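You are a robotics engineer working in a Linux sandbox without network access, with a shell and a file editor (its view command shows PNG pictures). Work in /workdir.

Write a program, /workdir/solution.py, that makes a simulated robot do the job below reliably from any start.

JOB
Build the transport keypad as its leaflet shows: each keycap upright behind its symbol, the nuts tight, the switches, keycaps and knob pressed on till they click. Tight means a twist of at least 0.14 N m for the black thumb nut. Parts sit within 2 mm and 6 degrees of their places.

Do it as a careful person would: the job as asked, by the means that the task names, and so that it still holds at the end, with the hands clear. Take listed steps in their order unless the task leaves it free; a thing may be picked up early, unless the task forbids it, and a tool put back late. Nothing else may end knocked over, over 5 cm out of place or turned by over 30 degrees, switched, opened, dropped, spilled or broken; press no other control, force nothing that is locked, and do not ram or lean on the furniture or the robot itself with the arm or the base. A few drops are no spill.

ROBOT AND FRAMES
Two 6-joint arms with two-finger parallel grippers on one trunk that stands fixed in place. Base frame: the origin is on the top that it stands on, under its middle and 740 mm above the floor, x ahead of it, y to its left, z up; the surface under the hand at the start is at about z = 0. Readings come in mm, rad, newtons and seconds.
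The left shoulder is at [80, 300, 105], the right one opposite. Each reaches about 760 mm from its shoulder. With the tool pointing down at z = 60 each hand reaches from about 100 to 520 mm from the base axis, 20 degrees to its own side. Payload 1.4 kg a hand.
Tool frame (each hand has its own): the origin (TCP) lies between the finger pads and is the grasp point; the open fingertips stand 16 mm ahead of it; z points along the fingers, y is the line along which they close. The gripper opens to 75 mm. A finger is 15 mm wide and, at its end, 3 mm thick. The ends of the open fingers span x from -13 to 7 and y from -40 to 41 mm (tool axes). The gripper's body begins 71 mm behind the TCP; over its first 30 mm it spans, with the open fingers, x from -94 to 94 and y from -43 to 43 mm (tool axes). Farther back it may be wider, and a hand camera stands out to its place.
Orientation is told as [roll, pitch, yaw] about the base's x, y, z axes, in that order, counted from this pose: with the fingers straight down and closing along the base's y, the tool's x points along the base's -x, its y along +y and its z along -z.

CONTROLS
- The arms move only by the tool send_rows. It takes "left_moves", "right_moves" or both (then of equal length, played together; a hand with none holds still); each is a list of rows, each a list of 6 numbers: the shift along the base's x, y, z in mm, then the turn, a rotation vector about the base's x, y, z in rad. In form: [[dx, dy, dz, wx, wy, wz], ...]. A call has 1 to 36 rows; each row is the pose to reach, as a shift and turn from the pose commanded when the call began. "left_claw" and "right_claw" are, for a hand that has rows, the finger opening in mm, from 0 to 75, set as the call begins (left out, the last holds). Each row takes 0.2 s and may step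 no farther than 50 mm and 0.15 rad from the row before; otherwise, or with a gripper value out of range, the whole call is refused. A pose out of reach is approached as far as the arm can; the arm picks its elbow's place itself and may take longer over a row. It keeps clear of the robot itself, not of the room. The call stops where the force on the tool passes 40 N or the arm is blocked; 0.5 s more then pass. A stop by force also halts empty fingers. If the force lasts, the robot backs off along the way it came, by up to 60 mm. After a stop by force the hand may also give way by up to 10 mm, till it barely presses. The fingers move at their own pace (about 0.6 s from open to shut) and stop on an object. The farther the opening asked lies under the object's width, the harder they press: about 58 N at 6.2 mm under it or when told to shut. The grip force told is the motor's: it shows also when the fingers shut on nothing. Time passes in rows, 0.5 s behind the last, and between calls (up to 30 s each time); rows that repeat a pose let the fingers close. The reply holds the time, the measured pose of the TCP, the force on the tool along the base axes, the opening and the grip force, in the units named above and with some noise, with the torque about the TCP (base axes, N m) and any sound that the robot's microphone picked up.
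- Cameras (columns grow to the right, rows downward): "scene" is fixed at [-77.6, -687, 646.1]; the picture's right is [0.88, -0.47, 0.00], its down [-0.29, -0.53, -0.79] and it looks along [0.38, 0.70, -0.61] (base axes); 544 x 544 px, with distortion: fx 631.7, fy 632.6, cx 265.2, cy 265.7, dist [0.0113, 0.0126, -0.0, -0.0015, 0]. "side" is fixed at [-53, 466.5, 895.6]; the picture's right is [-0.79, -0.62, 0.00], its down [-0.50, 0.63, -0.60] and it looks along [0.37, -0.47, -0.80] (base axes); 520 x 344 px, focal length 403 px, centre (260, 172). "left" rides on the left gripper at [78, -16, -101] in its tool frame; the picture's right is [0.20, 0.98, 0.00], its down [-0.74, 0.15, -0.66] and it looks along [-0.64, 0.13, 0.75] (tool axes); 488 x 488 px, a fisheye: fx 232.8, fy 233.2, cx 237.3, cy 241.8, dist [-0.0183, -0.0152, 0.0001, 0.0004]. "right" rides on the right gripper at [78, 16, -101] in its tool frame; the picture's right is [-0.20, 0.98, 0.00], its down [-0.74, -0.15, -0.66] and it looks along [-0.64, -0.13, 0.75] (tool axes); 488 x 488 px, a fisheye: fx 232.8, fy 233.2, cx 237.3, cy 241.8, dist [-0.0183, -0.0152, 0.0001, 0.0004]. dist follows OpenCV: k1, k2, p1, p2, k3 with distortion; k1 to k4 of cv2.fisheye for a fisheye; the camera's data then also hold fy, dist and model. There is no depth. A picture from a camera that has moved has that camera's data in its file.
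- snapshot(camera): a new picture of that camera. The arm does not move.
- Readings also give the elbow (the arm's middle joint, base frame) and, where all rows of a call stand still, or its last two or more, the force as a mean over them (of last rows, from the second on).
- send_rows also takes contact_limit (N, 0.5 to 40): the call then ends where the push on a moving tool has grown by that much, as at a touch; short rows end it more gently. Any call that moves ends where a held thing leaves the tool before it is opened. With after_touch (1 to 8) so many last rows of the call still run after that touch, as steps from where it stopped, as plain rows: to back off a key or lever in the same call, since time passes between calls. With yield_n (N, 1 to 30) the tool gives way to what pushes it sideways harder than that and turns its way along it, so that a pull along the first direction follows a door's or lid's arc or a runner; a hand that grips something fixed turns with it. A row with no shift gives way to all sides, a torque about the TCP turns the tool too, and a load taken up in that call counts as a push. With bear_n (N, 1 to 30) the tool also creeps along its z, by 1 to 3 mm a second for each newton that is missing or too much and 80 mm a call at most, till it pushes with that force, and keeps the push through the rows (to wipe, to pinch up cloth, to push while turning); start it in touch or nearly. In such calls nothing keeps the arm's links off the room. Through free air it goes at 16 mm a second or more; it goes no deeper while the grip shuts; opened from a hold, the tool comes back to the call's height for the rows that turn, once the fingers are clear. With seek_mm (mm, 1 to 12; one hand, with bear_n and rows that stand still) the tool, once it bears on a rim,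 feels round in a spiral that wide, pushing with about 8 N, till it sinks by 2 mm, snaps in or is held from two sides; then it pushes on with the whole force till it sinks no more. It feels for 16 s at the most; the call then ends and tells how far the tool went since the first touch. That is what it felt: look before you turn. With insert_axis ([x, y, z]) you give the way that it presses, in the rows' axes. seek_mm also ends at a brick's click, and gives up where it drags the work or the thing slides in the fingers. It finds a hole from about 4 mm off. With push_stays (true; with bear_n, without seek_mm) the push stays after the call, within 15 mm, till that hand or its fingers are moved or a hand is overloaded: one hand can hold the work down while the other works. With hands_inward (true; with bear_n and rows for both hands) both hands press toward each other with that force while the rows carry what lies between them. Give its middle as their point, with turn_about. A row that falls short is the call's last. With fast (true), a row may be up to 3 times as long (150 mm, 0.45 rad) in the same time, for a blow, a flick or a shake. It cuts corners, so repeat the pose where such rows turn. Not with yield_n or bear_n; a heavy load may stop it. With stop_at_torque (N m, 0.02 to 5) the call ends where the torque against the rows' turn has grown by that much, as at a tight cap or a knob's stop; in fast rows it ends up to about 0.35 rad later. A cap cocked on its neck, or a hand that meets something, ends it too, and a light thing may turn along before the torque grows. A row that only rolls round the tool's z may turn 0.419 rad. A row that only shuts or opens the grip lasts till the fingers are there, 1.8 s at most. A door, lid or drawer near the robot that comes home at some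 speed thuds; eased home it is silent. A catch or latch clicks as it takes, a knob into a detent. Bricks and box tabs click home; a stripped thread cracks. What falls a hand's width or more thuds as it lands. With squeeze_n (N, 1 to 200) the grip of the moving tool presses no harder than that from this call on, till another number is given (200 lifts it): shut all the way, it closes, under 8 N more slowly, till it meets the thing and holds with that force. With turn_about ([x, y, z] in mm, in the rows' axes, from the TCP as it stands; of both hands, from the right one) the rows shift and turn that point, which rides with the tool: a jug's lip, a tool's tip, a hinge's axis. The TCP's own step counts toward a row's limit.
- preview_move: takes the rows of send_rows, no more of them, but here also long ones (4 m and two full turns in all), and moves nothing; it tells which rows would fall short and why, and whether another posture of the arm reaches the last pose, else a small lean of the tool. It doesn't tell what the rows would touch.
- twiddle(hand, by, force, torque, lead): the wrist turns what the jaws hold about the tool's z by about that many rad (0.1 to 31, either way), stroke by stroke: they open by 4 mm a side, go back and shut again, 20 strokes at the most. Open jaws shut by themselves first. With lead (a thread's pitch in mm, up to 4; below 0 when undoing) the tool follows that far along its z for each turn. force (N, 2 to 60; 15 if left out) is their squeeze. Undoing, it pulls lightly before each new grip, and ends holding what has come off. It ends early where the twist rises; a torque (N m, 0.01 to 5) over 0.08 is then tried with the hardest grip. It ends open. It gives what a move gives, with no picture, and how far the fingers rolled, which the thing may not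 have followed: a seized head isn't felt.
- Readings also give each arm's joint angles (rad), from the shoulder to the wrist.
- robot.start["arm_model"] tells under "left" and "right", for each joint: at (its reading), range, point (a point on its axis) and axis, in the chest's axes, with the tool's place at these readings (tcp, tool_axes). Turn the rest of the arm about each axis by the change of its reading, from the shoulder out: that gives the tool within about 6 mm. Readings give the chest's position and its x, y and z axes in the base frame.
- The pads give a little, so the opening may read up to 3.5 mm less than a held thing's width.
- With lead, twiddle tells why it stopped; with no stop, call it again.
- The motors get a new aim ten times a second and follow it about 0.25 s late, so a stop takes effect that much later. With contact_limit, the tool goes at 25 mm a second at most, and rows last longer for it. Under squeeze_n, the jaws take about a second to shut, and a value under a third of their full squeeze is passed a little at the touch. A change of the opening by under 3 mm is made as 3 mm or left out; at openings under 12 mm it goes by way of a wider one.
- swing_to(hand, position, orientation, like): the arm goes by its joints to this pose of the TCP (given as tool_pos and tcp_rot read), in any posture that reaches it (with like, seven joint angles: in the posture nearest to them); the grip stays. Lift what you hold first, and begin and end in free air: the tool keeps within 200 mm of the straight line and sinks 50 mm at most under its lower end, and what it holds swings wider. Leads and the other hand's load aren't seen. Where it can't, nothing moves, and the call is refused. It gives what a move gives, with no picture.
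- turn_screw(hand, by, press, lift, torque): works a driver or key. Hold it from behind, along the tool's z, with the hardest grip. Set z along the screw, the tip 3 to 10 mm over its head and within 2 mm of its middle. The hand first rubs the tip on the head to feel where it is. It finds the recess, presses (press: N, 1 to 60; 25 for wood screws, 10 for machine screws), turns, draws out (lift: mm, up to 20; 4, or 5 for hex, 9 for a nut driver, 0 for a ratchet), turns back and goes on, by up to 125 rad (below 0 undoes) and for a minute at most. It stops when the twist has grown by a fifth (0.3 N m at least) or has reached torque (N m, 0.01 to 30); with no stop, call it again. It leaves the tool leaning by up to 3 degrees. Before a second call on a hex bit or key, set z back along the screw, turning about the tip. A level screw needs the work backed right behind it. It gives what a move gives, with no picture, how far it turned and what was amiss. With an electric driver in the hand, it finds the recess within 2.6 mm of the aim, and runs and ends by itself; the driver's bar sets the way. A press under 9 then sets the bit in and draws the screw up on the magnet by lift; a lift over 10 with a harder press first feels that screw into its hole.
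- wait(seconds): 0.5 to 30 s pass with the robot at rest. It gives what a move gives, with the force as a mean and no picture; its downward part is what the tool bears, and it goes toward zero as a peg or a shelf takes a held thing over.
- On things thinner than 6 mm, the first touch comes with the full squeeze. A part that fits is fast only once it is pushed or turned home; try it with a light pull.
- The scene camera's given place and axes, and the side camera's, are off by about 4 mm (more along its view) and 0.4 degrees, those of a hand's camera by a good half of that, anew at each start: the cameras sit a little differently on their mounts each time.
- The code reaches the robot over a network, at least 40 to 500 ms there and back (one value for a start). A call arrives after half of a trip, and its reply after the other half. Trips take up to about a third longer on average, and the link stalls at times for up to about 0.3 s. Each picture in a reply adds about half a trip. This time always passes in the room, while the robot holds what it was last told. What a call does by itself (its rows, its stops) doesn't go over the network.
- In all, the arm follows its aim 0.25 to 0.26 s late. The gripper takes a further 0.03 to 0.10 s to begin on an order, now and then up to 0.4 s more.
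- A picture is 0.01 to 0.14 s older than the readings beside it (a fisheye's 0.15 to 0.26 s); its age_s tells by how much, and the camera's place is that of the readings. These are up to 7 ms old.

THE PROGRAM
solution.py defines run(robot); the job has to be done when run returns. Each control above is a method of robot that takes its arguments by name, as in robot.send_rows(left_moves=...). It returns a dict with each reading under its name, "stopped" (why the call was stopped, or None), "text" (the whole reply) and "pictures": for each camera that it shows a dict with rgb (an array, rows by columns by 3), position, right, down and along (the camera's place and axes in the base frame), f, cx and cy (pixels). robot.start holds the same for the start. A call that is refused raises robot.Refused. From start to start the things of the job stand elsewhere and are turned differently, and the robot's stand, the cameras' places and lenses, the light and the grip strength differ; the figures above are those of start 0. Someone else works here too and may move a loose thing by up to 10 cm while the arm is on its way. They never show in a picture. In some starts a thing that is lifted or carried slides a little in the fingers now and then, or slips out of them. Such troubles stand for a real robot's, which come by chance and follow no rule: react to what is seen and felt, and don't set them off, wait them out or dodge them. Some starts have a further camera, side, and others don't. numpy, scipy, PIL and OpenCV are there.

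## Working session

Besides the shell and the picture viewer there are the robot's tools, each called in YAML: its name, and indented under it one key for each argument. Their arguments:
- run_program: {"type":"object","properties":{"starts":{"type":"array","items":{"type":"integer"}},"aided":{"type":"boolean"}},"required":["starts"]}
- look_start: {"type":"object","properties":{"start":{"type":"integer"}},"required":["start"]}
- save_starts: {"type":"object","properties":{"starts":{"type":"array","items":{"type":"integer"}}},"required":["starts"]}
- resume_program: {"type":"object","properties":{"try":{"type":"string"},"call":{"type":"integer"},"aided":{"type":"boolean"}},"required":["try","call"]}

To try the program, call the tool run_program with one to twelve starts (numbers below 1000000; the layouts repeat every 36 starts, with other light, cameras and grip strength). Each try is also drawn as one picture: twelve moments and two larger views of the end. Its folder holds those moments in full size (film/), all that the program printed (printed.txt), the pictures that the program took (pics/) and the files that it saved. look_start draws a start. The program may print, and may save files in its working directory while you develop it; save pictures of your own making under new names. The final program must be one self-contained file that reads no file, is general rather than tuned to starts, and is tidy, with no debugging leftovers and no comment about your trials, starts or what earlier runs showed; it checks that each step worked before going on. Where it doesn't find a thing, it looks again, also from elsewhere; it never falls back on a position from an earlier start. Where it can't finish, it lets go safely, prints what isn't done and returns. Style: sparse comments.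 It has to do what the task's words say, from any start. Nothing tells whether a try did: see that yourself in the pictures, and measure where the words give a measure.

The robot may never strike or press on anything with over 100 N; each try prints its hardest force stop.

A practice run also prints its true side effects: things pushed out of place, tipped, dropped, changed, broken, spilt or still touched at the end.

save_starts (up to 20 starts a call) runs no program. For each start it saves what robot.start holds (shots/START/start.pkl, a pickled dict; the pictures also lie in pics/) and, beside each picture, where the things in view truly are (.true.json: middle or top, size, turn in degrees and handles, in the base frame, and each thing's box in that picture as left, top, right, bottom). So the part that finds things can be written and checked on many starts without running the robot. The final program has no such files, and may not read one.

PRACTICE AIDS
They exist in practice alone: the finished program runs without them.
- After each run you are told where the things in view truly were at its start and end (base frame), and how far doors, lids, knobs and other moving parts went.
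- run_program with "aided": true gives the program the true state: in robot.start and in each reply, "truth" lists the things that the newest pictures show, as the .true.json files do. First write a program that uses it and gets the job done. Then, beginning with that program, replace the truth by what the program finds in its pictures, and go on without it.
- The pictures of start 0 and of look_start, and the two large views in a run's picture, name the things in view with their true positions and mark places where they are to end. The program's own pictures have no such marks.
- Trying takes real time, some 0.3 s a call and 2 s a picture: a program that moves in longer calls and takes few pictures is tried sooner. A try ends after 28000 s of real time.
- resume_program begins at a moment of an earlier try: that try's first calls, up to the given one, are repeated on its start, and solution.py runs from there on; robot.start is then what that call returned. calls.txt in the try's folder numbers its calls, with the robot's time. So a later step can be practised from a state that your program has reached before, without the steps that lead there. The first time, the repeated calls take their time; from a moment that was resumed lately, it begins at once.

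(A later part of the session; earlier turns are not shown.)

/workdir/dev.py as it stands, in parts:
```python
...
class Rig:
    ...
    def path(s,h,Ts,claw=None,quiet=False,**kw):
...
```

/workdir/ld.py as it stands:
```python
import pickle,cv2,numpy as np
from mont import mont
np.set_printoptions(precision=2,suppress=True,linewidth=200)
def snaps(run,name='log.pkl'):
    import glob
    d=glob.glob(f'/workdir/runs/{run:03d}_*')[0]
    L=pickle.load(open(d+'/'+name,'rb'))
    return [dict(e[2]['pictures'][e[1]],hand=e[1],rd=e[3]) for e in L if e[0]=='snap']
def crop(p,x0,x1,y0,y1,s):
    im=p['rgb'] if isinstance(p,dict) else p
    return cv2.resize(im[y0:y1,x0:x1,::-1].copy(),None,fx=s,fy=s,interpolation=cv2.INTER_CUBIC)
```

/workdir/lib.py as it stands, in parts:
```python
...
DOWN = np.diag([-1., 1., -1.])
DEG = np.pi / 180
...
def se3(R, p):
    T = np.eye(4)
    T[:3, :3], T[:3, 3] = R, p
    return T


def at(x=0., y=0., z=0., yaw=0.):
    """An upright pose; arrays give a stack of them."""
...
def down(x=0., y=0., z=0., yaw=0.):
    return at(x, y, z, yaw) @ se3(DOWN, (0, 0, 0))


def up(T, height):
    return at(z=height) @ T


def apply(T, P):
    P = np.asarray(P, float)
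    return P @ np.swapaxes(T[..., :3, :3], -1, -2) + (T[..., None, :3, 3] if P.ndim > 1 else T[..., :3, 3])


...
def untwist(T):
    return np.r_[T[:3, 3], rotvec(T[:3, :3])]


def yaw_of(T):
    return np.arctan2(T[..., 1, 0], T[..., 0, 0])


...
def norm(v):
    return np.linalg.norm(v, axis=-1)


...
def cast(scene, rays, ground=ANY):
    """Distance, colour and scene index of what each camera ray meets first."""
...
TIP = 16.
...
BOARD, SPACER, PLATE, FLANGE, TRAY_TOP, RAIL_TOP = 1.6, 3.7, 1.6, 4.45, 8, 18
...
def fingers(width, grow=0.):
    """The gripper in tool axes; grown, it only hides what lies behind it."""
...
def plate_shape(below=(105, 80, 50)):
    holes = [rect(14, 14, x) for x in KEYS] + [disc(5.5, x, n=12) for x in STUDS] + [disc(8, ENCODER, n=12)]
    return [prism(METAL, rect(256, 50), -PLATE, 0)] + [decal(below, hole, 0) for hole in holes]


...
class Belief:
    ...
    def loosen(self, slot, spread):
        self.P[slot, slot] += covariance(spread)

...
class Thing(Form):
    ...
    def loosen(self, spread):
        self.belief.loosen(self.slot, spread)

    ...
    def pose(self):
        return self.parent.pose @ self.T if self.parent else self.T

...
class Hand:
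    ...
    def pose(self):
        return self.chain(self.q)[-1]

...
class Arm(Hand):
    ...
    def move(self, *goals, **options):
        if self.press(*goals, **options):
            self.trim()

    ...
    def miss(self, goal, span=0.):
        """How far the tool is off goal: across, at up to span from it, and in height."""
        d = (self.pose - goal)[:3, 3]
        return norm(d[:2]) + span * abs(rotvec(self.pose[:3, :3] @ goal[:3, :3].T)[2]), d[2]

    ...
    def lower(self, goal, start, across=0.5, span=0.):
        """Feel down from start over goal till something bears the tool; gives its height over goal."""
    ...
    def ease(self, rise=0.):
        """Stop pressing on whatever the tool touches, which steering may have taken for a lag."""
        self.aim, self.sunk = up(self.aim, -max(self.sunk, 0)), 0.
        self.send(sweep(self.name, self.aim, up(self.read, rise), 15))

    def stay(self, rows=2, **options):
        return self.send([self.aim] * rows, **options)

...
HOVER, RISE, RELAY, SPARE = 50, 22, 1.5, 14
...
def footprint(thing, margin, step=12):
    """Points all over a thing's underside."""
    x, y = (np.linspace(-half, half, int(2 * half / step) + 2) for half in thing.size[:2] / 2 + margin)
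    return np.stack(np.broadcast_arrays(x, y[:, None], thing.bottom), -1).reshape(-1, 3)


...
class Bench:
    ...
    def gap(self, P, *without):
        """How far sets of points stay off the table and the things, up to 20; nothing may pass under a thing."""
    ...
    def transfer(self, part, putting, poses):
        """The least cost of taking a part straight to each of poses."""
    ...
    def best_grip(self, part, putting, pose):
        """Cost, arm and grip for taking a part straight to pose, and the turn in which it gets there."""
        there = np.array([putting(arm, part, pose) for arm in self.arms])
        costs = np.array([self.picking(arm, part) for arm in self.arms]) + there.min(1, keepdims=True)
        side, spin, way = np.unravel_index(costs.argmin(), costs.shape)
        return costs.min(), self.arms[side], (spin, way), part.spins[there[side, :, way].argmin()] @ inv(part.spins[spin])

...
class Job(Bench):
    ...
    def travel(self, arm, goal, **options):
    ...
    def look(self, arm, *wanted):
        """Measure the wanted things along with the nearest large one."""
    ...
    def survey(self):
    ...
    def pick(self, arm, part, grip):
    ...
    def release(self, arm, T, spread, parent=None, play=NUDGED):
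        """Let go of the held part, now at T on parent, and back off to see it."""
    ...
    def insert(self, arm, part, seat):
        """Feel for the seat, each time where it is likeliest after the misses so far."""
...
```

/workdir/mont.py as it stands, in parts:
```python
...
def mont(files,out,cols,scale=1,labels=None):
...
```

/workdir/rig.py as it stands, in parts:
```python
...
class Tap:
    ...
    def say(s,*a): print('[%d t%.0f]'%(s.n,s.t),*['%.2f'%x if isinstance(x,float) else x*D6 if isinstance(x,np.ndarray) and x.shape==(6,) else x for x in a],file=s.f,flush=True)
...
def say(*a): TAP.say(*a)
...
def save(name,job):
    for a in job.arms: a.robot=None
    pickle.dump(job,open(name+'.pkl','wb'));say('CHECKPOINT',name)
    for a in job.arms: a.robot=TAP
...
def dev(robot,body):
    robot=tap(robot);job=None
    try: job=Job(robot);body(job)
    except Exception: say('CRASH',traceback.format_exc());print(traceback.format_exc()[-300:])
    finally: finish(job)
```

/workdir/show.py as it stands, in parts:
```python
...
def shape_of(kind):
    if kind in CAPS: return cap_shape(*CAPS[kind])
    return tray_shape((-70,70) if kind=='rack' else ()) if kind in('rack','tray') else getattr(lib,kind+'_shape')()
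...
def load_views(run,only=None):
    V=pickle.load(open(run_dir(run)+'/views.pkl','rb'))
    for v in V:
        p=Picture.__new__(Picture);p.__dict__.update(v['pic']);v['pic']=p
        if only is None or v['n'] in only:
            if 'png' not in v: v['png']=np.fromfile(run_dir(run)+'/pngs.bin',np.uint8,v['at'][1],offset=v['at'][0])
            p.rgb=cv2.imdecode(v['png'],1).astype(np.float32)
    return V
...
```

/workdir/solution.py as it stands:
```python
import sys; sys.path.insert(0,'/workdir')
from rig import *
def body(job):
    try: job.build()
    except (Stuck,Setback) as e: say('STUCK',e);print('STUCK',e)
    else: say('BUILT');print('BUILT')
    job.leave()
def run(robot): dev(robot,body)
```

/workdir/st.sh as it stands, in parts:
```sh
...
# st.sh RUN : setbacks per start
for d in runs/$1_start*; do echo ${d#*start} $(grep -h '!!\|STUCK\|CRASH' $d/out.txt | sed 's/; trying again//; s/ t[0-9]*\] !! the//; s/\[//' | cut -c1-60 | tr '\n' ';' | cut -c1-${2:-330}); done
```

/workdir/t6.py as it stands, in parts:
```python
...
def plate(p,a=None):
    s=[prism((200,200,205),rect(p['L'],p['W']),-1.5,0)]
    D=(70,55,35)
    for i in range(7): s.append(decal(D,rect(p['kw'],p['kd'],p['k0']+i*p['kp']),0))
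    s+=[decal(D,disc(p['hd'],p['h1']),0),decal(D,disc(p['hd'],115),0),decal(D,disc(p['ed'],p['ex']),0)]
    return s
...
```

```bash
cd /workdir && cat viz.py mont.py && python3 - <<'EOF'
from show import *
for r,lo,hi in (('25:376',780,800),('25:387',738,760),('24:330',150,175),('24:330',680,705),('24:336',1005,1050),('24:331',610,635),('21:293',710,730)):
    V=load_views(r,[]);print(r,[(v['n'],v['name'][0],len(v['all'])) for v in V if lo<=v['n']<=hi])
EOF
```

```text
from ld import *
import lib
from lib import *
def draw(pic,items,s=3,box=None,others=()):
    im=cv2.resize(np.clip(pic.rgb[...,::-1],0,255).astype(np.uint8),None,fx=s,fy=s,interpolation=cv2.INTER_CUBIC)
    U=[]
    for n,(shape,T) in enumerate(items):
        try: P=contour(pic,shape,T,list(others)+[x for m,x in enumerate(items) if m!=n],step=1.5)[0]
        except Exception as e: continue
        uv=(pic.pixel(apply(T,P))+0.5)*s-0.5;U.append(uv)
        for u in uv: cv2.circle(im,(int(u[0]*8),int(u[1]*8)),5,[(0,255,255),(255,0,255),(255,255,0),(0,0,255)][n%4],-1,cv2.LINE_AA,3)
    if box is None and U and len(np.vstack(U)):
        U=np.vstack(U);a=np.maximum(U.min(0)-8*s,0).astype(int);b=(U.max(0)+8*s).astype(int)
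        return im[a[1]:b[1],a[0]:b[0]]
    if box is None: return im
    return im[int(box[2]*s):int(box[3]*s),int(box[0]*s):int(box[1]*s)]
D6=np.array([1,1,1,1/DEG,1/DEG,1/DEG])
import cv2,numpy as np,sys,os
def mont(files,out,cols,scale=1,labels=None):
    ims=[]
    for i,f in enumerate(files):
        im=cv2.imread(f) if isinstance(f,str) else f
        if im is None: continue
        if scale!=1: im=cv2.resize(im,None,fx=scale,fy=scale,interpolation=cv2.INTER_CUBIC if scale>1 else cv2.INTER_AREA)
        im=im.copy()
        cv2.putText(im,str(labels[i]) if labels else (f[-28:] if isinstance(f,str) else str(i)),(3,14),0,0.45,(0,255,255),1)
        ims.append(im)
    H=max(i.shape[0] for i in ims);W=max(i.shape[1] for i in ims)
    rows=(len(ims)+cols-1)//cols
    M=np.zeros((rows*H,cols*W,3),np.uint8)
    for k,im in enumerate(ims):
        M[k//cols*H:k//cols*H+im.shape[0],k%cols*W:k%cols*W+im.shape[1]]=im
    cv2.imwrite(out,M)
if __name__=='__main__':
    mont(sys.argv[4:],sys.argv[1],int(sys.argv[2]),float(sys.argv[3]))
25:376 [(786, 'l', 21), (788, 'l', 21), (790, 'l', 21), (792, 'l', 21), (794, 'l', 21), (796, 'l', 21), (798, 'l', 21), (800, 'l', 0)]
25:387 [(738, 'r', 22), (744, 'r', 21), (746, 'r', 0), (748, 'r', 21), (750, 'r', 21), (752, 'r', 21), (754, 'r', 21), (756, 'r', 0), (758, 'r', 21), (760, 'r', 0)]
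24:330 [(159, 'r', 22), (161, 'r', 21), (163, 'r', 22), (165, 'r', 22), (167, 'r', 22), (169, 'r', 22), (171, 'r', 22), (173, 'r', 22), (175, 'r', 21)]
24:330 [(688, 'r', 20), (690, 'r', 20), (692, 'r', 20), (694, 'r', 20), (696, 'r', 20), (698, 'r', 20), (700, 'r', 20), (702, 'r', 20), (704, 'r', 20)]
24:336 [(1005, 'l', 22), (1013, 'l', 22), (1024, 'r', 22), (1026, 'r', 22), (1032, 'r', 21), (1034, 'r', 21), (1036, 'r', 21), (1038, 'r', 21), (1040, 'r', 21), (1042, 'r', 21), (1044, 'r', 21), (1046, 'r', 21), (1049, 'l', 0)]
24:331 [(617, 'l', 21), (619, 'l', 22), (621, 'l', 0), (623, 'l', 21), (625, 'l', 22), (627, 'l', 22), (629, 'l', 21), (631, 'l', 22), (633, 'l', 21), (635, 'l', 0)]
21:293 [(716, 'r', 21), (718, 'r', 21), (720, 'r', 22), (722, 'r', 21), (724, 'r', 21), (726, 'r', 21), (728, 'r', 21), (730, 'r', 0)]
```

```bash
cd /workdir && cat > t57.py <<'EOF'
from show import *
cv2.setNumThreads(1)
def scene_of(v,skip=()):
    return [(fingers(v['width'],1.2),inv(v['lens']))]+[(plate_shape((55,52,35)) if k=='plate' else shape_of(k),T) for k,T in v['all'] if k not in skip]
def render(v,box):
    uv=np.stack(np.meshgrid(np.arange(box[0],box[1]),np.arange(box[2],box[3])),-1).astype(float)
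    far,col,own=cast(scene_of(v),v['pic'].ray(uv).reshape(-1,3),TABLE)
    return col.reshape(uv.shape[:2]+(3,))
if __name__=='__main__':
    ims=[];box=(130,350,90,290)
    for r,n in (('25:376',786),('25:387',744),('24:330',159),('24:330',688),('24:336',1032),('21:293',716)):
        v=[x for x in load_views(r,[n]) if x['n']==n][0]
        a=v['pic'].rgb[box[2]:box[3],box[0]:box[1]];b=np.nan_to_num(render(v,box),nan=128)
        ims+=[a.clip(0,255).astype(np.uint8)[...,::-1],b.clip(0,255).astype(np.uint8)[...,::-1]]
    mont(ims,'v/a.png',4,2)
EOF
python3 t57.py
```

```text
(no output)
```

View /workdir/v/a.png

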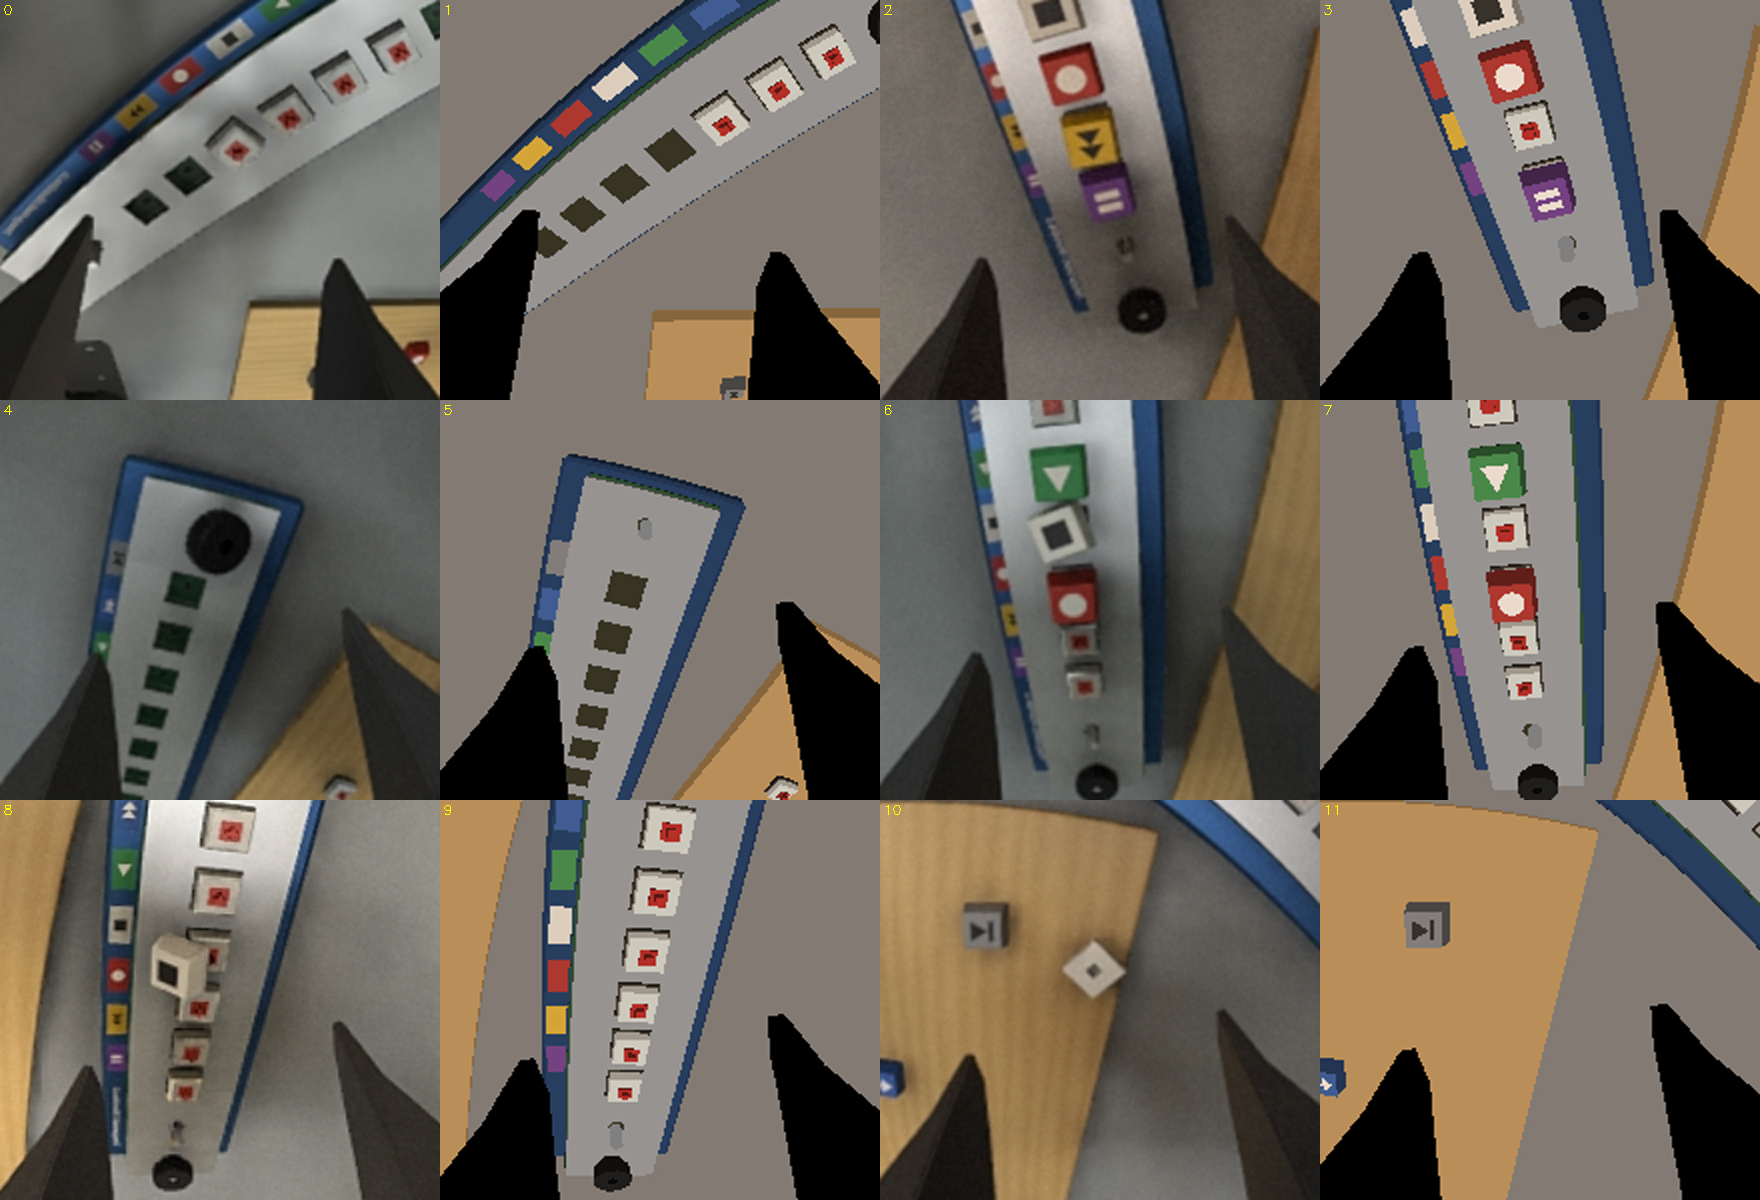

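```bash
cd /workdir && for f in runs/*/out.txt; do if ! grep -q DROP $f && grep -q 'slipped out' $f; then echo "== $f"; grep -n -B400 'slipped out' $f | awk '/== pick|== fit_on|== set_down/{buf=""} /\] [lr] [0-9]/{s=$0; sub(/ F \[.*\] Tz [^ ]*/,"",s); sub(/^[0-9]*-/,"",s); a=b;b=c;c=substr(s,1,95)} /slipped out/{print a;print b;print c; print "   ",$0}' | grep -v '^$' | cut -c1-110; fi; done 2>/dev/null | head -90
```

```text
== runs/018_start278/out.txt
[75 t173] l 5  [191.5  20.7  67. ] y-119.5 t12.8 w 49.40 27.50
[77 t176] l 5  [191.1  21.1  64.1] y-119.6 t12.4 w 49.40 27.60
[79 t180] l 1  [166.5  37.6  49.3] y-122.3 t12.4 w 3.50 0.00 stopped in row 1 (left hand): the 
    248:[79 t180] !! the board slipped out; trying again
== runs/021_start293/out.txt
[48 t118] l 1  [339.6  36.9  48.2] y8.2 t0.8 w 35.50 52.30
[49 t119] l 1  [339.9  37.1  51.4] y8.2 t0.4 w 35.50 51.90
[50 t122] l 33  [256.1  79.6  74.4] y-6.4 t0.9 w 0.00 39.00 stopped in row 10 (left hand): the 
    204:[50 t122] !! the base slipped out; trying again
[120 t226] l 6 {'n': 30, 'claw': 0.0} [380.3 392.6  31.7] y-90.6 t0.2 w 49.60 30.30
[121 t228] l 5  [380.  393.6  52.9] y-90.7 t0.3 w 49.60 30.60
[122 t231] l 36  [383.1 387.1  87.9] y-90.7 t0.6 w 9.30 0.00 stopped in row 5 (left hand): the 
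    307:[122 t231] !! the plate slipped out; trying again
[711 t1148] r 1  [ 297.8 -272.5   26.8] y-68.8 t0.0 w 31.00 0.10
[712 t1150] r 6 {'n': 30, 'claw': 0.0} [ 298.1 -272.4   27.4] y-68.9 t0.2 w 17.00 29.70
[713 t1155] r 25  [234.  -77.6  89.2] y23.6 t0.4 w 0.00 0.00 stopped in row 17 (right hand): th
    1196:[713 t1155] !! the white slipped out; trying again
== runs/025_start376/out.txt
[781 t1097] l 1  [385.  285.   33.4] y94.7 t0.3 w 26.90 0.10
[782 t1099] l 6 {'n': 40, 'claw': 0.0} [385.1 285.2  33.9] y94.7 t0.4 w 12.80 36.90
[783 t1104] l 21  [194.9 -26.1  77.3] y39.9 t0.7 w 2.70 35.40
    1318:[783 t1104] !! the switch slipped out; trying again
== runs/025_start377/out.txt
[97 t176] l 5  [370.7 316.2  48.2] y-86.6 t0.0 w 49.60 26.40
[98 t177] l 1  [371.2 316.7  54.1] y-86.6 t0.0 w 49.60 25.90
[99 t182] l 25  [334.6 173.4  90.7] y-54.7 t0.8 w 20.10 0.10 stopped in row 13 (left hand): the
    283:[99 t182] !! the plate slipped out; trying again
== runs/025_start387/out.txt
[739 t1142] r 1  [248.8 -68.2  63.6] y20.8 t0.9 w 15.00 27.00
[740 t1143] r 1  [249.1 -68.   63.1] y20.9 t0.9 w 15.00 27.70
[741 t1144] r 1  [248.  -69.7  62.7] y21.0 t0.4 w 0.00 6.10 stopped in row 1 (right hand): the 
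    1230:[741 t1144] !! the yellow slipped out; trying again
```

```bash
cd /workdir && cat > dev_pinch.py <<'EOF'
import sys; sys.path.insert(0,'/workdir')
from rig import *
def truth(job,arm):
    return [(t['centre'],t.get('yaw'),t.get('tilt'),t.get('foot_top_z')) for t in arm.robot.snapshot(camera=arm.name).get('truth',[]) if 'plate' in t['name']]
def body(job):
    job.survey();plate=job.plate
    poses=at(*np.meshgrid(np.arange(130,400,15),np.arange(-240,241,15),np.arange(0,360,10)*DEG,indexing='ij')[:2],PLATE,np.arange(0,360,10)*DEG).reshape(-1,4,4)
    pts=footprint(plate,12,25);poses=poses[norm(apply(poses,pts)[...,:2]).min(-1)>70];poses=poses[job.gap(apply(up(poses,1),pts),plate)>0]
    cost=job.transfer(plate,job.placing,poses);place=poses[cost.argmin()];say('PLACE',untwist(place),cost.min())
    _,arm,grip,spin=job.best_grip(plate,job.placing,place)
    job.pick(arm,plate,grip);job.travel(arm,up(place,20)@inv(plate.T));job.look(arm,plate)
    arm.lower(place@inv(plate.T),5,2);job.release(arm,place,(5,5,.3,.004,.004,.05));job.look(arm,plate);say('TRUTH',truth(job,arm))
    save('pinch',job)
    G=plate.grips[grip];yaw=yaw_of(G@se3(DOWN,(0,0,0)))
    for over,sq in ((0,30),(2,30),(-1,30),(1,200),(4,15)):
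        goal=plate.pose@down(0,0,-PLATE+TIP,yaw)
        job.travel(arm,up(goal,RISE),claw=62);job.look(arm,plate);goal=plate.pose@down(0,0,-PLATE+TIP,yaw)
        h=arm.lower(goal,4,1);say('LOWERED',h,over)
        arm.ease(-over);arm.stay(6,claw=0,squeeze_n=sq);say('CLOSED',arm.width,arm.miss(goal))
        arm.move(up(arm.pose,15),step=8,hold=3);say('LIFTED',arm.width,truth(job,arm))
        if arm.width>40:
            arm.move(up(arm.pose,30),step=15,hold=3);arm.move(at(0,30)@arm.pose,at(0,-30)@arm.pose,arm.pose);say('CARRIED',arm.width,truth(job,arm))
            arm.move(up(goal,6),step=15);arm.lower(goal,4,1);arm.ease()
        arm.stay(4,claw=66);arm.move(up(arm.pose,RISE),step=15,hold=2);plate.loosen((3,3,0,0,0,.03));job.look(arm,plate)
def run(robot): dev(robot,body)
EOF
cp dev_pinch.py solution.py
```

```text
(no output)
```

run_program:
  starts: [377,384]
  aided: true

```text
start 377: the program ran to its end; ended at 302 s after 208 calls; force stops 0; side effects: none; picture: runs/026_start377/film.png
truly, at the start (base frame, mm): keypad base middle [330.0, 35.0, 20.0], turned -15.0 degrees; circuit board middle [455.0, 389.0, 28.0], turned 8.0 degrees; switch plate middle [377.0, 313.0, 19.0], turned -87.0 degrees; black thumb nut middle [397.0, -128.0, 15.0], turned -175.0 degrees; black thumb nut middle [402.0, -187.0, 15.0], turned -175.0 degrees; key switch middle [291.0, 384.0, 16.0], turned 150.0 degrees; key switch middle [288.0, 337.0, 16.0], turned -87.0 degrees; key switch middle [290.0, 281.0, 16.0], turned -87.0 degrees; key switch middle [293.0, 225.0, 16.0], turned -87.0 degrees; key switch middle [219.0, 378.0, 16.0], turned 153.0 degrees; key switch middle [229.0, 306.0, 16.0], turned -87.0 degrees; key switch middle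 [232.0, 250.0, 16.0], turned -87.0 degrees; grey keycap middle [235.0, -175.0, 13.0], turned -85.0 degrees; blue keycap middle [299.0, -201.0, 13.0], turned -88.0 degrees; green keycap middle [244.0, -287.0, 13.0], turned -85.0 degrees; white keycap middle [307.0, -292.0, 13.0], turned -53.0 degrees
truly, at the end (base frame, mm): keypad base middle [330.0, 35.0, 20.0], turned -15.0 degrees; circuit board middle [517.0, 318.0, 21.0], turned 44.0 degrees; switch plate middle [140.0, 82.0, 1.0], turned 98.0 degrees; black thumb nut middle [397.0, -128.0, 15.0], turned -175.0 degrees; black thumb nut middle [402.0, -187.0, 15.0], turned -175.0 degrees; key switch middle [288.0, 337.0, 16.0], turned -87.0 degrees; key switch middle [290.0, 281.0, 16.0], turned -87.0 degrees; key switch middle [293.0, 225.0, 16.0], turned -87.0 degrees; key switch middle [229.0, 306.0, 16.0], turned -87.0 degrees; key switch middle [232.0, 250.0, 16.0], turned -87.0 degrees; grey keycap middle [235.0, -175.0, 13.0], turned -85.0 degrees; blue keycap middle [299.0, -201.0, 13.0], turned -88.0 degrees; green keycap middle [244.0, -287.0, 13.0], turned -85.0 degrees; white keycap middle [307.0, -292.0, 13.0], turned -53.0 degrees; red keycap middle [303.0, -141.0, 13.0], turned -85.0 degrees; yellow keycap middle [251.0, -247.0, 13.0], turned 20.0 degrees

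start 384: the program ran to its end; ended at 252 s after 188 calls; force stops 0; side effects: none; picture: runs/026_start384/film.png
truly, at the start (base frame, mm): keypad base middle [287.0, 50.0, 20.0], turned -22.0 degrees; circuit board middle [511.0, 434.0, 24.0], turned -45.0 degrees; switch plate middle [380.0, 389.0, 19.0], turned -90.0 degrees; black thumb nut middle [423.0, -123.0, 15.0], turned 180.0 degrees; black thumb nut middle [423.0, -183.0, 15.0], turned 180.0 degrees; key switch middle [293.0, 473.0, 16.0], turned -90.0 degrees; key switch middle [289.0, 405.0, 16.0], turned -175.0 degrees; key switch middle [292.0, 361.0, 16.0], turned -90.0 degrees; key switch middle [292.0, 305.0, 16.0], turned -90.0 degrees; key switch middle [233.0, 446.0, 16.0], turned -90.0 degrees; key switch middle [232.0, 390.0, 16.0], turned -90.0 degrees; key switch middle [236.0, 324.0, 16.0], turned 23.0 degrees; grey keycap middle [258.0, -157.0, 13.0], turned -90.0 degrees; blue keycap middle [328.0, -185.0, 13.0], turned -90.0 degrees; green keycap middle [274.0, -273.0, 13.0], turned -117.0 degrees; white keycap middle [328.0, -297.0, 13.0], turned -90.0 degrees
truly, at the end (base frame, mm): keypad base middle [287.0, 50.0, 20.0], turned -22.0 degrees; circuit board middle [513.0, 433.0, 24.0], turned -45.0 degrees; switch plate middle [269.0, 169.0, 1.0], turned 150.0 degrees; black thumb nut middle [423.0, -123.0, 15.0], turned 180.0 degrees; black thumb nut middle [423.0, -183.0, 15.0], turned 180.0 degrees; key switch middle [293.0, 473.0, 16.0], turned -90.0 degrees; key switch middle [289.0, 405.0, 16.0], turned -175.0 degrees; key switch middle [292.0, 361.0, 16.0], turned -90.0 degrees; key switch middle [292.0, 305.0, 16.0], turned -90.0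 degrees; key switch middle [233.0, 446.0, 16.0], turned -90.0 degrees; key switch middle [232.0, 390.0, 16.0], turned -90.0 degrees; key switch middle [236.0, 324.0, 16.0], turned 23.0 degrees; grey keycap middle [258.0, -157.0, 13.0], turned -90.0 degrees; blue keycap middle [328.0, -185.0, 13.0], turned -90.0 degrees; green keycap middle [274.0, -273.0, 13.0], turned -117.0 degrees; white keycap middle [328.0, -297.0, 13.0], turned -90.0 degrees
```

```bash
cd /workdir && for s in 377 384; do grep -h 'PLACE\|TRUTH\|LOWERED\|CLOSED\|LIFTED\|CARRIED\|CRASH\|!!' runs/026_start$s/out.txt | sed 's/np.float64//g' | cut -c1-150; done
```

```text
[39 t104] PLACE [145.   75.    1.6   0.    0.  100. ] 0.02
[62 t144] TRUTH [([144.0, 80.0, 1.0], 99.0, 0, [0.0, 2.0])]
[72 t154] LOWERED -1.01 0
[74 t157] CLOSED 49.30 ((0.2802017025757053), (-0.3061130012324451))
[76 t159] LIFTED 49.30 [([142.0, 84.0, 12.0], 99.0, 1, [10.0, 15.0])]
[79 t163] CARRIED 49.30 [([140.0, 86.0, 41.0], 99.0, 1, [37.0, 45.0])]
[101 t185] LOWERED -0.69 2
[103 t188] CLOSED 49.30 ((0.7892766419875278), (-0.49954078034061666))
[105 t191] LIFTED 49.30 [([142.0, 80.0, 13.0], 99.0, 0, [11.0, 15.0])]
[108 t195] CARRIED 49.30 [([141.0, 78.0, 42.0], 99.0, 1, [40.0, 44.0])]
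[132 t218] LOWERED -0.72 -1
[134 t221] CLOSED 49.30 ((0.8647252008694689), (-0.07926425409545956))
[136 t223] LIFTED 49.30 [([141.0, 78.0, 12.0], 98.0, 1, [10.0, 15.0])]
[139 t227] CARRIED 49.30 [([138.0, 76.0, 42.0], 98.0, 1, [38.0, 45.0])]
[160 t248] LOWERED -1.05 1
[162 t251] CLOSED 49.00 ((1.219411568610905), (-0.6440859095716807))
[164 t253] LIFTED 49.00 [([140.0, 82.0, 12.0], 99.0, 0, [10.0, 13.0])]
[167 t257] CARRIED 49.00 [([140.0, 82.0, 42.0], 99.0, 0, [40.0, 43.0])]
[190 t280] LOWERED -0.39 4
[192 t284] CLOSED 49.60 ((0.42499590947723426), (-0.2161248777739626))
[194 t286] LIFTED 49.60 [([139.0, 80.0, 13.0], 98.0, 0, [11.0, 14.0])]
[197 t290] CARRIED 49.60 [([137.0, 77.0, 43.0], 98.0, 0, [41.0, 45.0])]
[39 t93] PLACE [265.  165.    1.6   0.    0.  150. ] 0.04
[59 t126] TRUTH [([266.0, 168.0, 1.0], 150.0, 0, [0.0, 2.0])]
[71 t136] LOWERED -0.38 0
[73 t139] CLOSED 49.30 ((1.1206245207913834), (0.26460605329350884))
[75 t141] LIFTED 49.30 [([268.0, 168.0, 14.0], 150.0, 0, [13.0, 16.0])]
[78 t145] CARRIED 49.30 [([271.0, 166.0, 44.0], 150.0, 0, [42.0, 45.0])]
[101 t165] LOWERED -0.40 2
[103 t168] CLOSED 49.30 ((0.13129653054364054), (-0.07336525460283738))
[105 t170] LIFTED 49.30 [([267.0, 167.0, 13.0], 150.0, 0, [12.0, 15.0])]
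[108 t174] CARRIED 49.30 [([267.0, 166.0, 44.0], 150.0, 0, [43.0, 46.0])]
[128 t192] LOWERED -0.22 -1
[130 t195] CLOSED 49.30 ((1.578084401599194), (0.6937545284806497))
[132 t196] LIFTED 25.40 [([269.0, 169.0, 1.0], 150.0, 0, [0.0, 2.0])]
[143 t206] LOWERED -0.21 1
[145 t209] CLOSED 49.10 ((0.08301442066861998), (-0.026859208839130844))
[147 t211] LIFTED 49.10 [([268.0, 170.0, 13.0], 150.0, 0, [11.0, 14.0])]
[150 t215] CARRIED 49.10 [([269.0, 168.0, 43.0], 150.0, 1, [41.0, 45.0])]
[170 t233] LOWERED -0.05 4
[172 t236] CLOSED 49.70 ((0.8382545725741465), (0.1558707700188684))
[174 t238] LIFTED 49.70 [([270.0, 167.0, 13.0], 150.0, 0, [12.0, 14.0])]
[177 t242] CARRIED 49.70 [([270.0, 165.0, 42.0], 150.0, 0, [40.0, 44.0])]
```

```bash
cd /workdir && grep -h 'fit plate' runs/026_start377/out.txt | sed -n '8,30p' | cut -c1-90; python3 - <<'EOF'
from show import *
ims=[]
for r,ns in (('26:377',None),('26:384',None),('25:377',(102,110,121))):
    V=load_views(r,[]);ns=ns or [v['n'] for v in V if v['n']>57][:7:3]
    for v in load_views(r,ns):
        if v['n'] in ns: ims.append(v['pic'].rgb[:400].astype(np.uint8)[...,::-1])
mont(ims,'v/a.png',3,1.1)
EOF
```

```text
[33 t83]   fit plate 0.97 239 s1 [-0.24  0.18 -0.18  0.08  0.09  0.06] sd [0.25 0.31 0.51]
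[33 t83]   fit plate 0.97 239 s0 [-0.09  0.05  0.02  0.06  0.04  0.06] sd [0.12 0.14 0.29]
[35 t89]   fit plate 0.98 219 s0 [-0.11  0.25  0.11  0.04 -0.    0.06] sd [0.28 0.27 0.51]
[35 t89]   fit plate 0.98 219 s0 [-0.12  0.11  0.18  0.02 -0.02  0.03] sd [0.14 0.11 0.23]
[37 t97]   fit plate 0.69 101 s1 [-0.37 -1.27 -0.12 -0.08  0.06  0.18] sd [0.8  1.26 1.25]
[37 t97]   fit plate 0.69 100 s0 [ 0.03 -0.08  0.04 -0.02  0.02  0.02] sd [0.44 0.36 0.34]
[41 t114]   fit plate 0.94 399 s4 [-0.51  0.43  0.06 -0.25 -0.    0.05] sd [0.32 0.44 0.33
[43 t118]   fit plate 0.92 383 s2 [ 0.25 -0.03 -0.19 -0.23 -0.06 -0.04] sd [0.28 0.31 0.31
[51 t134]   fit plate 0.94 458 s0 [-0.57 -0.08  0.29 -0.97  0.32 -0.41] sd [1.02 0.53 1.05
[61 t144]   fit plate 0.97 505 s0 [ 1.76  0.92 -0.14 -0.17 -0.11 -0.07] sd [5.54 5.42 0.69
[64 t147]   fit plate 0.98 496 s5 [-0.69  0.23 -0.38 -0.04  0.07 -0.02] sd [0.26 0.29 0.27
[92 t176]   fit plate 0.98 508 s0 [ 0.47  0.37 -0.11 -0.11 -0.01 -0.4 ] sd [3.06 3.04 0.49
[94 t179]   fit plate 0.98 500 s5 [-0.49 -0.2  -0.1  -0.1   0.08 -0.05] sd [0.2  0.18 0.24
[124 t210]   fit plate 0.97 504 s0 [ 0.74  1.02  0.18 -0.09 -0.    0.06] sd [3.05 3.04 0.4
[126 t212]   fit plate 0.98 497 s14 [-0.61  0.8  -0.13  0.06  0.11 -0.02] sd [0.21 0.24 0.
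[152 t240]   fit plate 0.98 507 s0 [ 0.65  0.06  0.19 -0.07 -0.07 -0.27] sd [3.06 3.05 0.4
[154 t243]   fit plate 0.98 498 s6 [-0.65 -0.09 -0.48 -0.05  0.15 -0.05] sd [0.21 0.18 0.2
[182 t272]   fit plate 0.97 507 s0 [ 1.23  1.15 -0.19 -0.02 -0.07 -0.22] sd [3.06 3.04 0.4
[184 t274]   fit plate 0.98 497 s4 [-0.55  0.07 -0.22 -0.04  0.11  0.01] sd [0.23 0.18 0.2
[208 t301]   fit plate 0.97 484 s1 [ 0.73  0.47  0.53  0.04  0.   -0.67] sd [3.05 3.04 0.4
```

View /workdir/v/a.png

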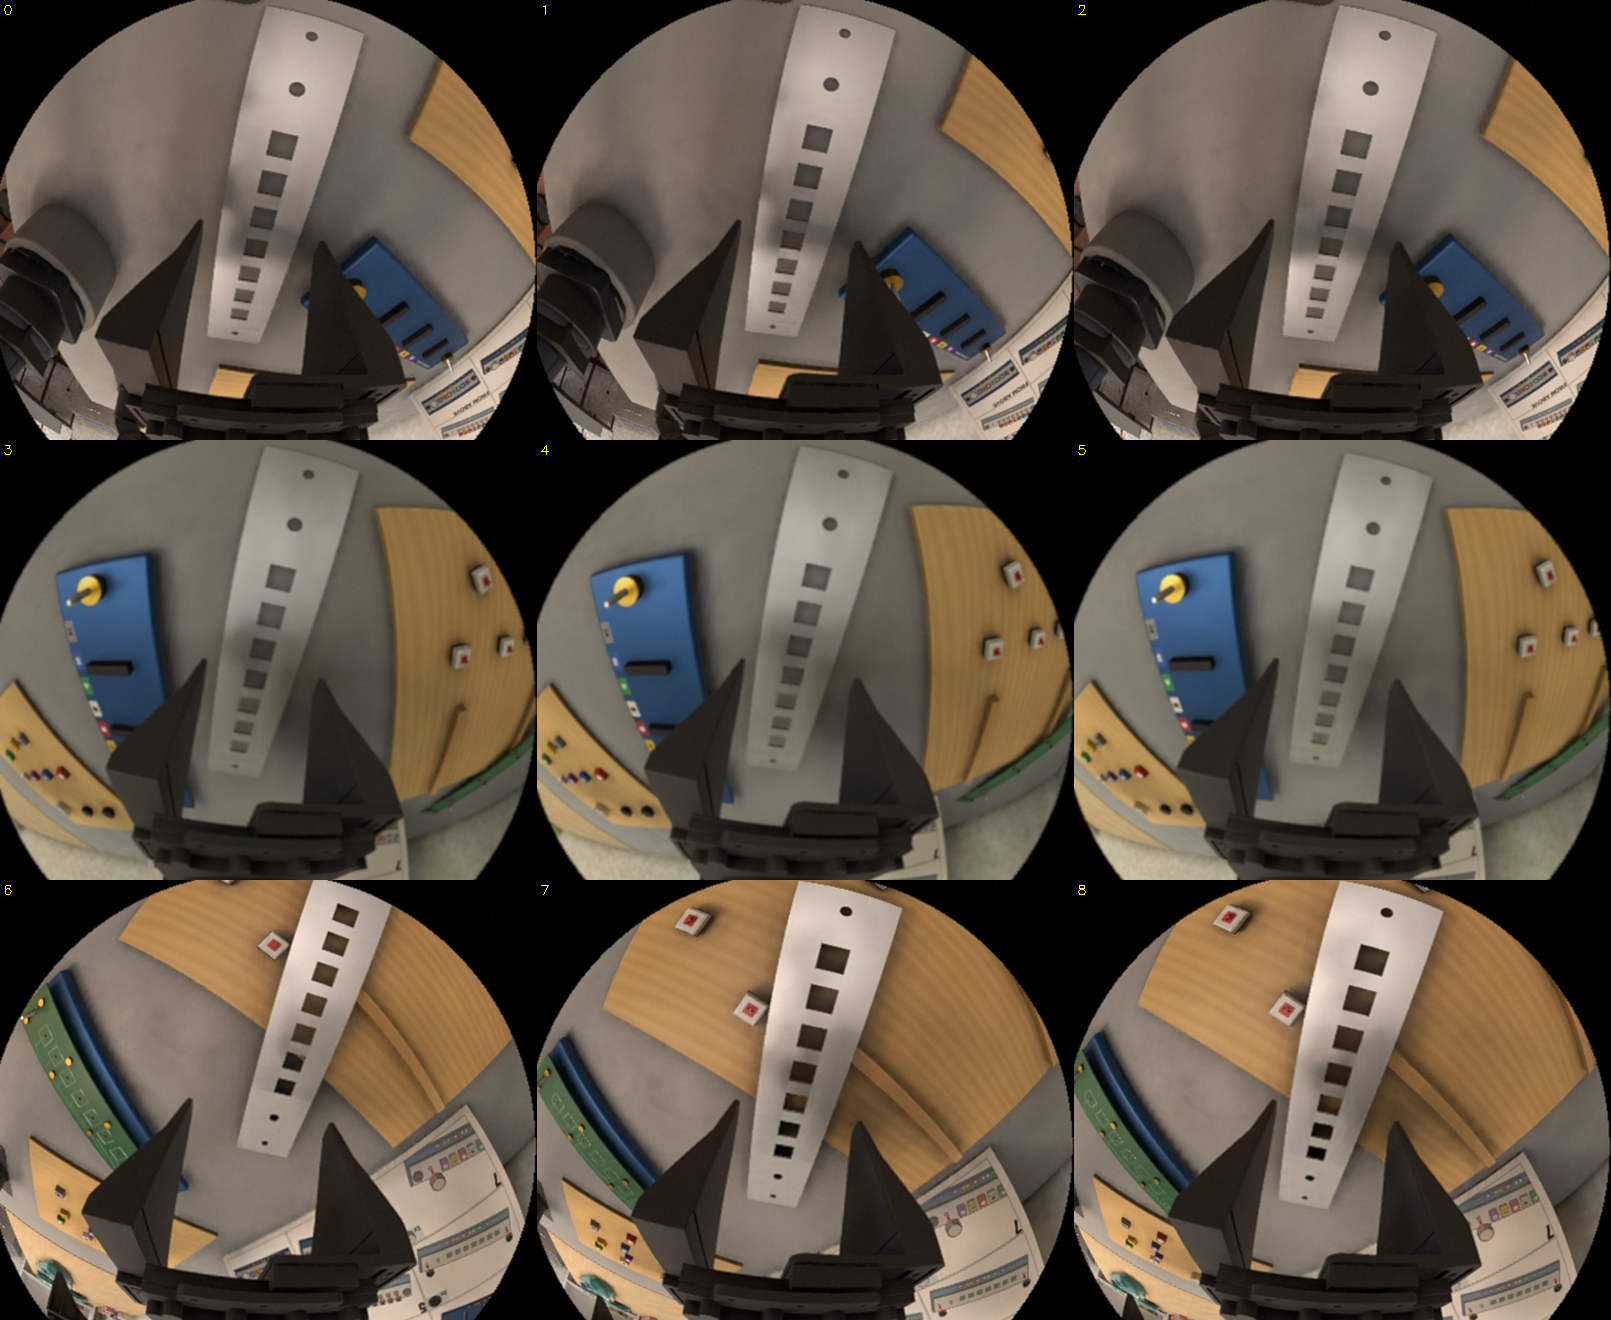

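```bash
cd /workdir && python3 - <<'EOF'
import re,glob,numpy as np,collections
np.set_printoptions(precision=2,suppress=True,linewidth=200)
R=collections.defaultdict(list)
for f in glob.glob('runs/021_*/out.txt')+glob.glob('runs/025_*/out.txt'):
    for m in re.finditer(r'\[(\d+) t\d+\] # grip (\w+) (\S+) \[(.*?)\]',open(f).read()):
        k=m[2] if m[2] in('base','board','plate','nut','switch','knob') else 'cap'
        r=[float(m[3]),*map(float,m[4].split())];R[k].append(r)
        if k in('switch','cap','nut','knob') and (abs(r[3])>1.4 or abs(r[0])>1): print(f[5:17],m[1],m[2],np.array(r))
for k,r in R.items():
    r=np.array(r);print(k.ljust(7),len(r),np.median(r,0),r.std(0))
EOF
sed -n '/^\[772 /,/^\[783 /p' runs/025_start376/out.txt | cut -c1-150
```

```text
021_start289 129 nut [ 0.2  -1.05 -0.08  2.06  0.    0.08  0.35]
021_start299 271 nut [ 0.1  -0.74 -1.2  -1.8   0.11 -0.26  0.05]
021_start299 647 red [ 0.3   0.38  1.07  1.49 -0.26  0.05  0.08]
021_start299 820 knob [ 0.3  -0.13  1.   -1.51  0.    0.03  0.04]
021_start296 284 nut [ 0.4  -0.31 -0.27  1.86  0.18  0.03  0.2 ]
021_start296 606 switch [-13.1   -0.35   0.23  -0.17  -0.02  -0.02   0.11]
021_start296 621 switch [-13.1   -0.31   0.23  -0.64  -0.19  -0.08  -0.39]
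021_start296 629 switch [-13.1    0.85  -1.19   0.01   0.38  -0.16  -0.05]
021_start296 637 switch [-13.1    0.44   0.57  -0.1   -0.     0.09  -0.03]
021_start296 650 switch [-13.1    1.15  -0.24  -0.43   0.04   0.23  -0.11]
021_start296 658 switch [-10.8   -0.15   0.92   1.42  -0.21  -0.09   0.16]
021_start296 666 switch [-13.1   -0.06  -1.01  -0.67   0.34  -0.01   0.01]
021_start293 163 nut [ 0.1  -0.28  0.74  2.41 -0.29 -0.09 -0.19]
021_start293 295 nut [ 0.1   0.94  0.77  1.61 -0.25  0.02 -0.23]
021_start298 272 nut [ 0.4  -0.32 -0.27  2.92 -0.02  0.05 -0.14]
021_start298 529 switch [ 0.2   0.68  0.02  1.46  0.38  0.51 -0.17]
021_start298 978 green [-0.7   0.31  0.94 -1.56 -0.48 -0.    0.18]
021_start288 263 nut [ 0.4   0.51  0.24  1.68 -0.2  -0.02  0.11]
021_start288 597 white [ 0.1   0.4  -1.07  2.14  0.22  0.24 -0.03]
021_start288 687 blue [ 0.1  -0.65 -0.24  1.5   0.13 -0.03  0.31]
021_start288 720 green [-0.9  -1.06  0.58 -1.8   0.08 -0.46  0.27]
021_start297 268 nut [0.1  0.73 0.49 1.59 0.11 0.01 0.28]
021_start297 668 white [ 0.    0.15 -0.89  1.67 -0.03  0.12  0.12]
021_start290 134 nut [ 0.   -0.    0.23  1.94 -0.11  0.01 -0.21]
021_start302 818 knob [ 0.3   0.05 -0.01  1.77  0.27 -0.05  0.26]
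025_start378 272 nut [ 0.3   0.12  0.24 -1.45  0.01 -0.03  0.14]
025_start378 456 switch [ 1.3   0.23  0.17  1.14  0.18 -0.04 -0.13]
025_start367 446 switch [ 0.    0.31 -0.43  1.54 -0.31  0.13 -0.14]
025_start367 612 purple [ 0.1  -0.01 -0.02  1.45 -0.16  0.24 -0.21]
025_start387 151 nut [ 0.1   0.06  0.09  1.79  0.36  0.17 -0.14]
025_start372 134 nut [ 0.4   0.32 -0.08  1.56 -0.03  0.17 -0.2 ]
025_start372 393 nut [ 0.4   0.01 -0.39 -2.99  0.23  0.    0.24]
025_start372 868 purple [ 0.    0.77 -1.38  1.56 -0.12 -0.01 -0.01]
025_start372 924 blue [ 0.    0.84  0.05  1.46 -0.09  0.36  0.09]
025_start393 342 nut [ 0.4   0.06  1.35 -1.57 -0.28 -0.08 -0.  ]
025_start384 130 nut [ 0.4  -0.1   0.82  2.14 -0.27  0.24  0.15]
025_start375 141 nut [ 0.4  -0.44 -0.65 -3.18  0.25  0.11 -0.04]
025_start375 710 switch [ 1.3  -0.41  0.1   1.98 -0.13  0.01  0.12]
025_start375 799 red [-1.2   0.51 -1.45 -2.63  0.39  0.09  0.3 ]
025_start375 863 grey [-0.9  -0.56  0.71 -1.9  -0.03 -0.07 -0.13]
025_start375 946 blue [-1.2   0.31  0.66 -2.11 -0.02  0.11  0.1 ]
025_start375 1054 white [ 0.    0.57  0.37  2.42 -0.38  0.04 -0.02]
025_start381 759 blue [ 0.1   0.56 -1.05  1.43 -0.02  0.25  0.09]
025_start363 134 nut [-0.1   0.12  0.08 -1.73  0.26  0.1  -0.01]
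025_start363 260 nut [-0.1   0.57 -0.17 -1.46 -0.2   0.11 -0.1 ]
025_start363 515 nut [ 0.1   0.95  0.57  2.11 -0.02 -0.08 -0.03]
025_start363 724 switch [-0.1  -0.49  0.22 -1.55 -0.07 -0.05 -0.11]
025_start366 297 nut [ 0.3   0.3  -1.27  2.04  0.09  0.08  0.19]
025_start366 430 switch [ 0.2   0.49 -0.17  1.54  0.12 -0.01 -0.22]
025_start366 469 switch [-0.1  -0.53 -0.2  -1.67  0.08 -0.13 -0.05]
025_start366 761 blue [ 0.2  -0.51 -0.33  1.68 -0.03  0.14  0.11]
025_start366 786 yellow [ 0.2  -0.25 -0.5   1.68  0.3   0.02 -0.  ]
025_start366 834 grey [ 0.2  -0.18  0.56  1.89 -0.17  0.14 -0.27]
025_start376 782 switch [-0.3  -0.32 -0.57 -2.62  0.39  0.05 -0.15]
base    25 [-0.4   0.05  0.04  0.39  0.02  0.05 -0.02] [0.09 0.51 0.41 0.49 0.11 0.1  0.11]
board   26 [-0.8  -0.22 -0.02  0.14 -0.01 -0.03  0.04] [1.51 0.6  0.82 1.2  0.18 0.17 0.15]
plate   25 [-0.5   0.01  0.11  0.3  -0.04  0.03 -0.04] [0.1  0.62 0.63 0.78 0.15 0.16 0.19]
nut     48 [0.1  0.06 0.08 0.6  0.   0.03 0.03] [0.18 0.65 0.66 1.36 0.17 0.14 0.2 ]
switch  149 [-0.1   0.04  0.02  0.13  0.02 -0.01 -0.01] [2.71 0.55 0.59 0.7  0.16 0.14 0.21]
cap     134 [ 0.1  -0.01 -0.09  0.27 -0.03  0.   -0.02] [0.28 0.57 0.65 0.86 0.17 0.16 0.17]
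knob    17 [ 0.2   0.05 -0.04  0.1  -0.09  0.04  0.03] [0.12 0.47 0.7  0.84 0.16 0.14 0.18]
[772 t1089] l 5  [385.6 286.5  43. ] y94.7 t0.3 F [ 0.1 -0.1  0.8] Tz 0.00 w 26.90 0.10
[773 t1089]   fit rack 0.82 296 s3 [ 0.48 -0.11  0.52 -0.03 -0.07 -0.04] sd [0.28 0.26 0.28] 0.05s
[773 t1089]   fit switch 0.94 111 s1 [ 0.53 -1.62  2.89 -0.2   0.29  0.2 ] sd [0.25 0.25 0.21] 0.03s
[774 t1091] l 1  [384.9 286.5  30.9] y94.9 t0.2 F [-0.2  0.1  1.3] Tz 0.00 w 26.90 0.00
[775 t1092] l 1  [384.8 285.8  29.7] y95.0 t0.1 F [ 0.2  0.6 -0.1] Tz -0.03 w 26.90 0.20
[776 t1092] l 1  [384.5 285.3  29.6] y94.6 t0.2 F [0.1 0.6 0. ] Tz 0.00 w 26.90 0.20
[777 t1093] l 1  [384.3 283.7  30. ] y94.4 t0.1 F [-0.2 -0.6  0. ] Tz -0.05 w 26.90 0.00
[778 t1094] l 1  [384.3 283.8  30.3] y94.5 t0.3 F [ 0.4  0.9 -1.1] Tz -0.03 w 26.90 0.10
[779 t1095] l 1  [384.3 283.   30.7] y94.3 t0.2 F [-3.8  0.  -0.9] Tz 0.04 w 26.90 0.00
[780 t1096] l 1  [384.9 283.5  33. ] y94.6 t0.2 F [-3.2 -1.2 -0.7] Tz 0.04 w 26.90 0.10
[781 t1097] l 1  [385.  285.   33.4] y94.7 t0.3 F [-0.1 -0.8  1. ] Tz 0.02 w 26.90 0.10
[782 t1099] l 6 {'n': 40, 'claw': 0.0} [385.1 285.2  33.9] y94.7 t0.4 F [-0.7 -0.4  1.8] Tz 0.01 w 12.80 36.90
[782 t1099] # grip switch -0.30 [-0.32 -0.57 -2.62  0.39  0.05 -0.15]
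[782 t1099] # route 1.34 1.34 30 (0, 280)
[783 t1104] l 21  [194.9 -26.1  77.3] y39.9 t0.7 F [-1.7  2.4 -1.4] Tz -0.02 w 2.70 35.40
```

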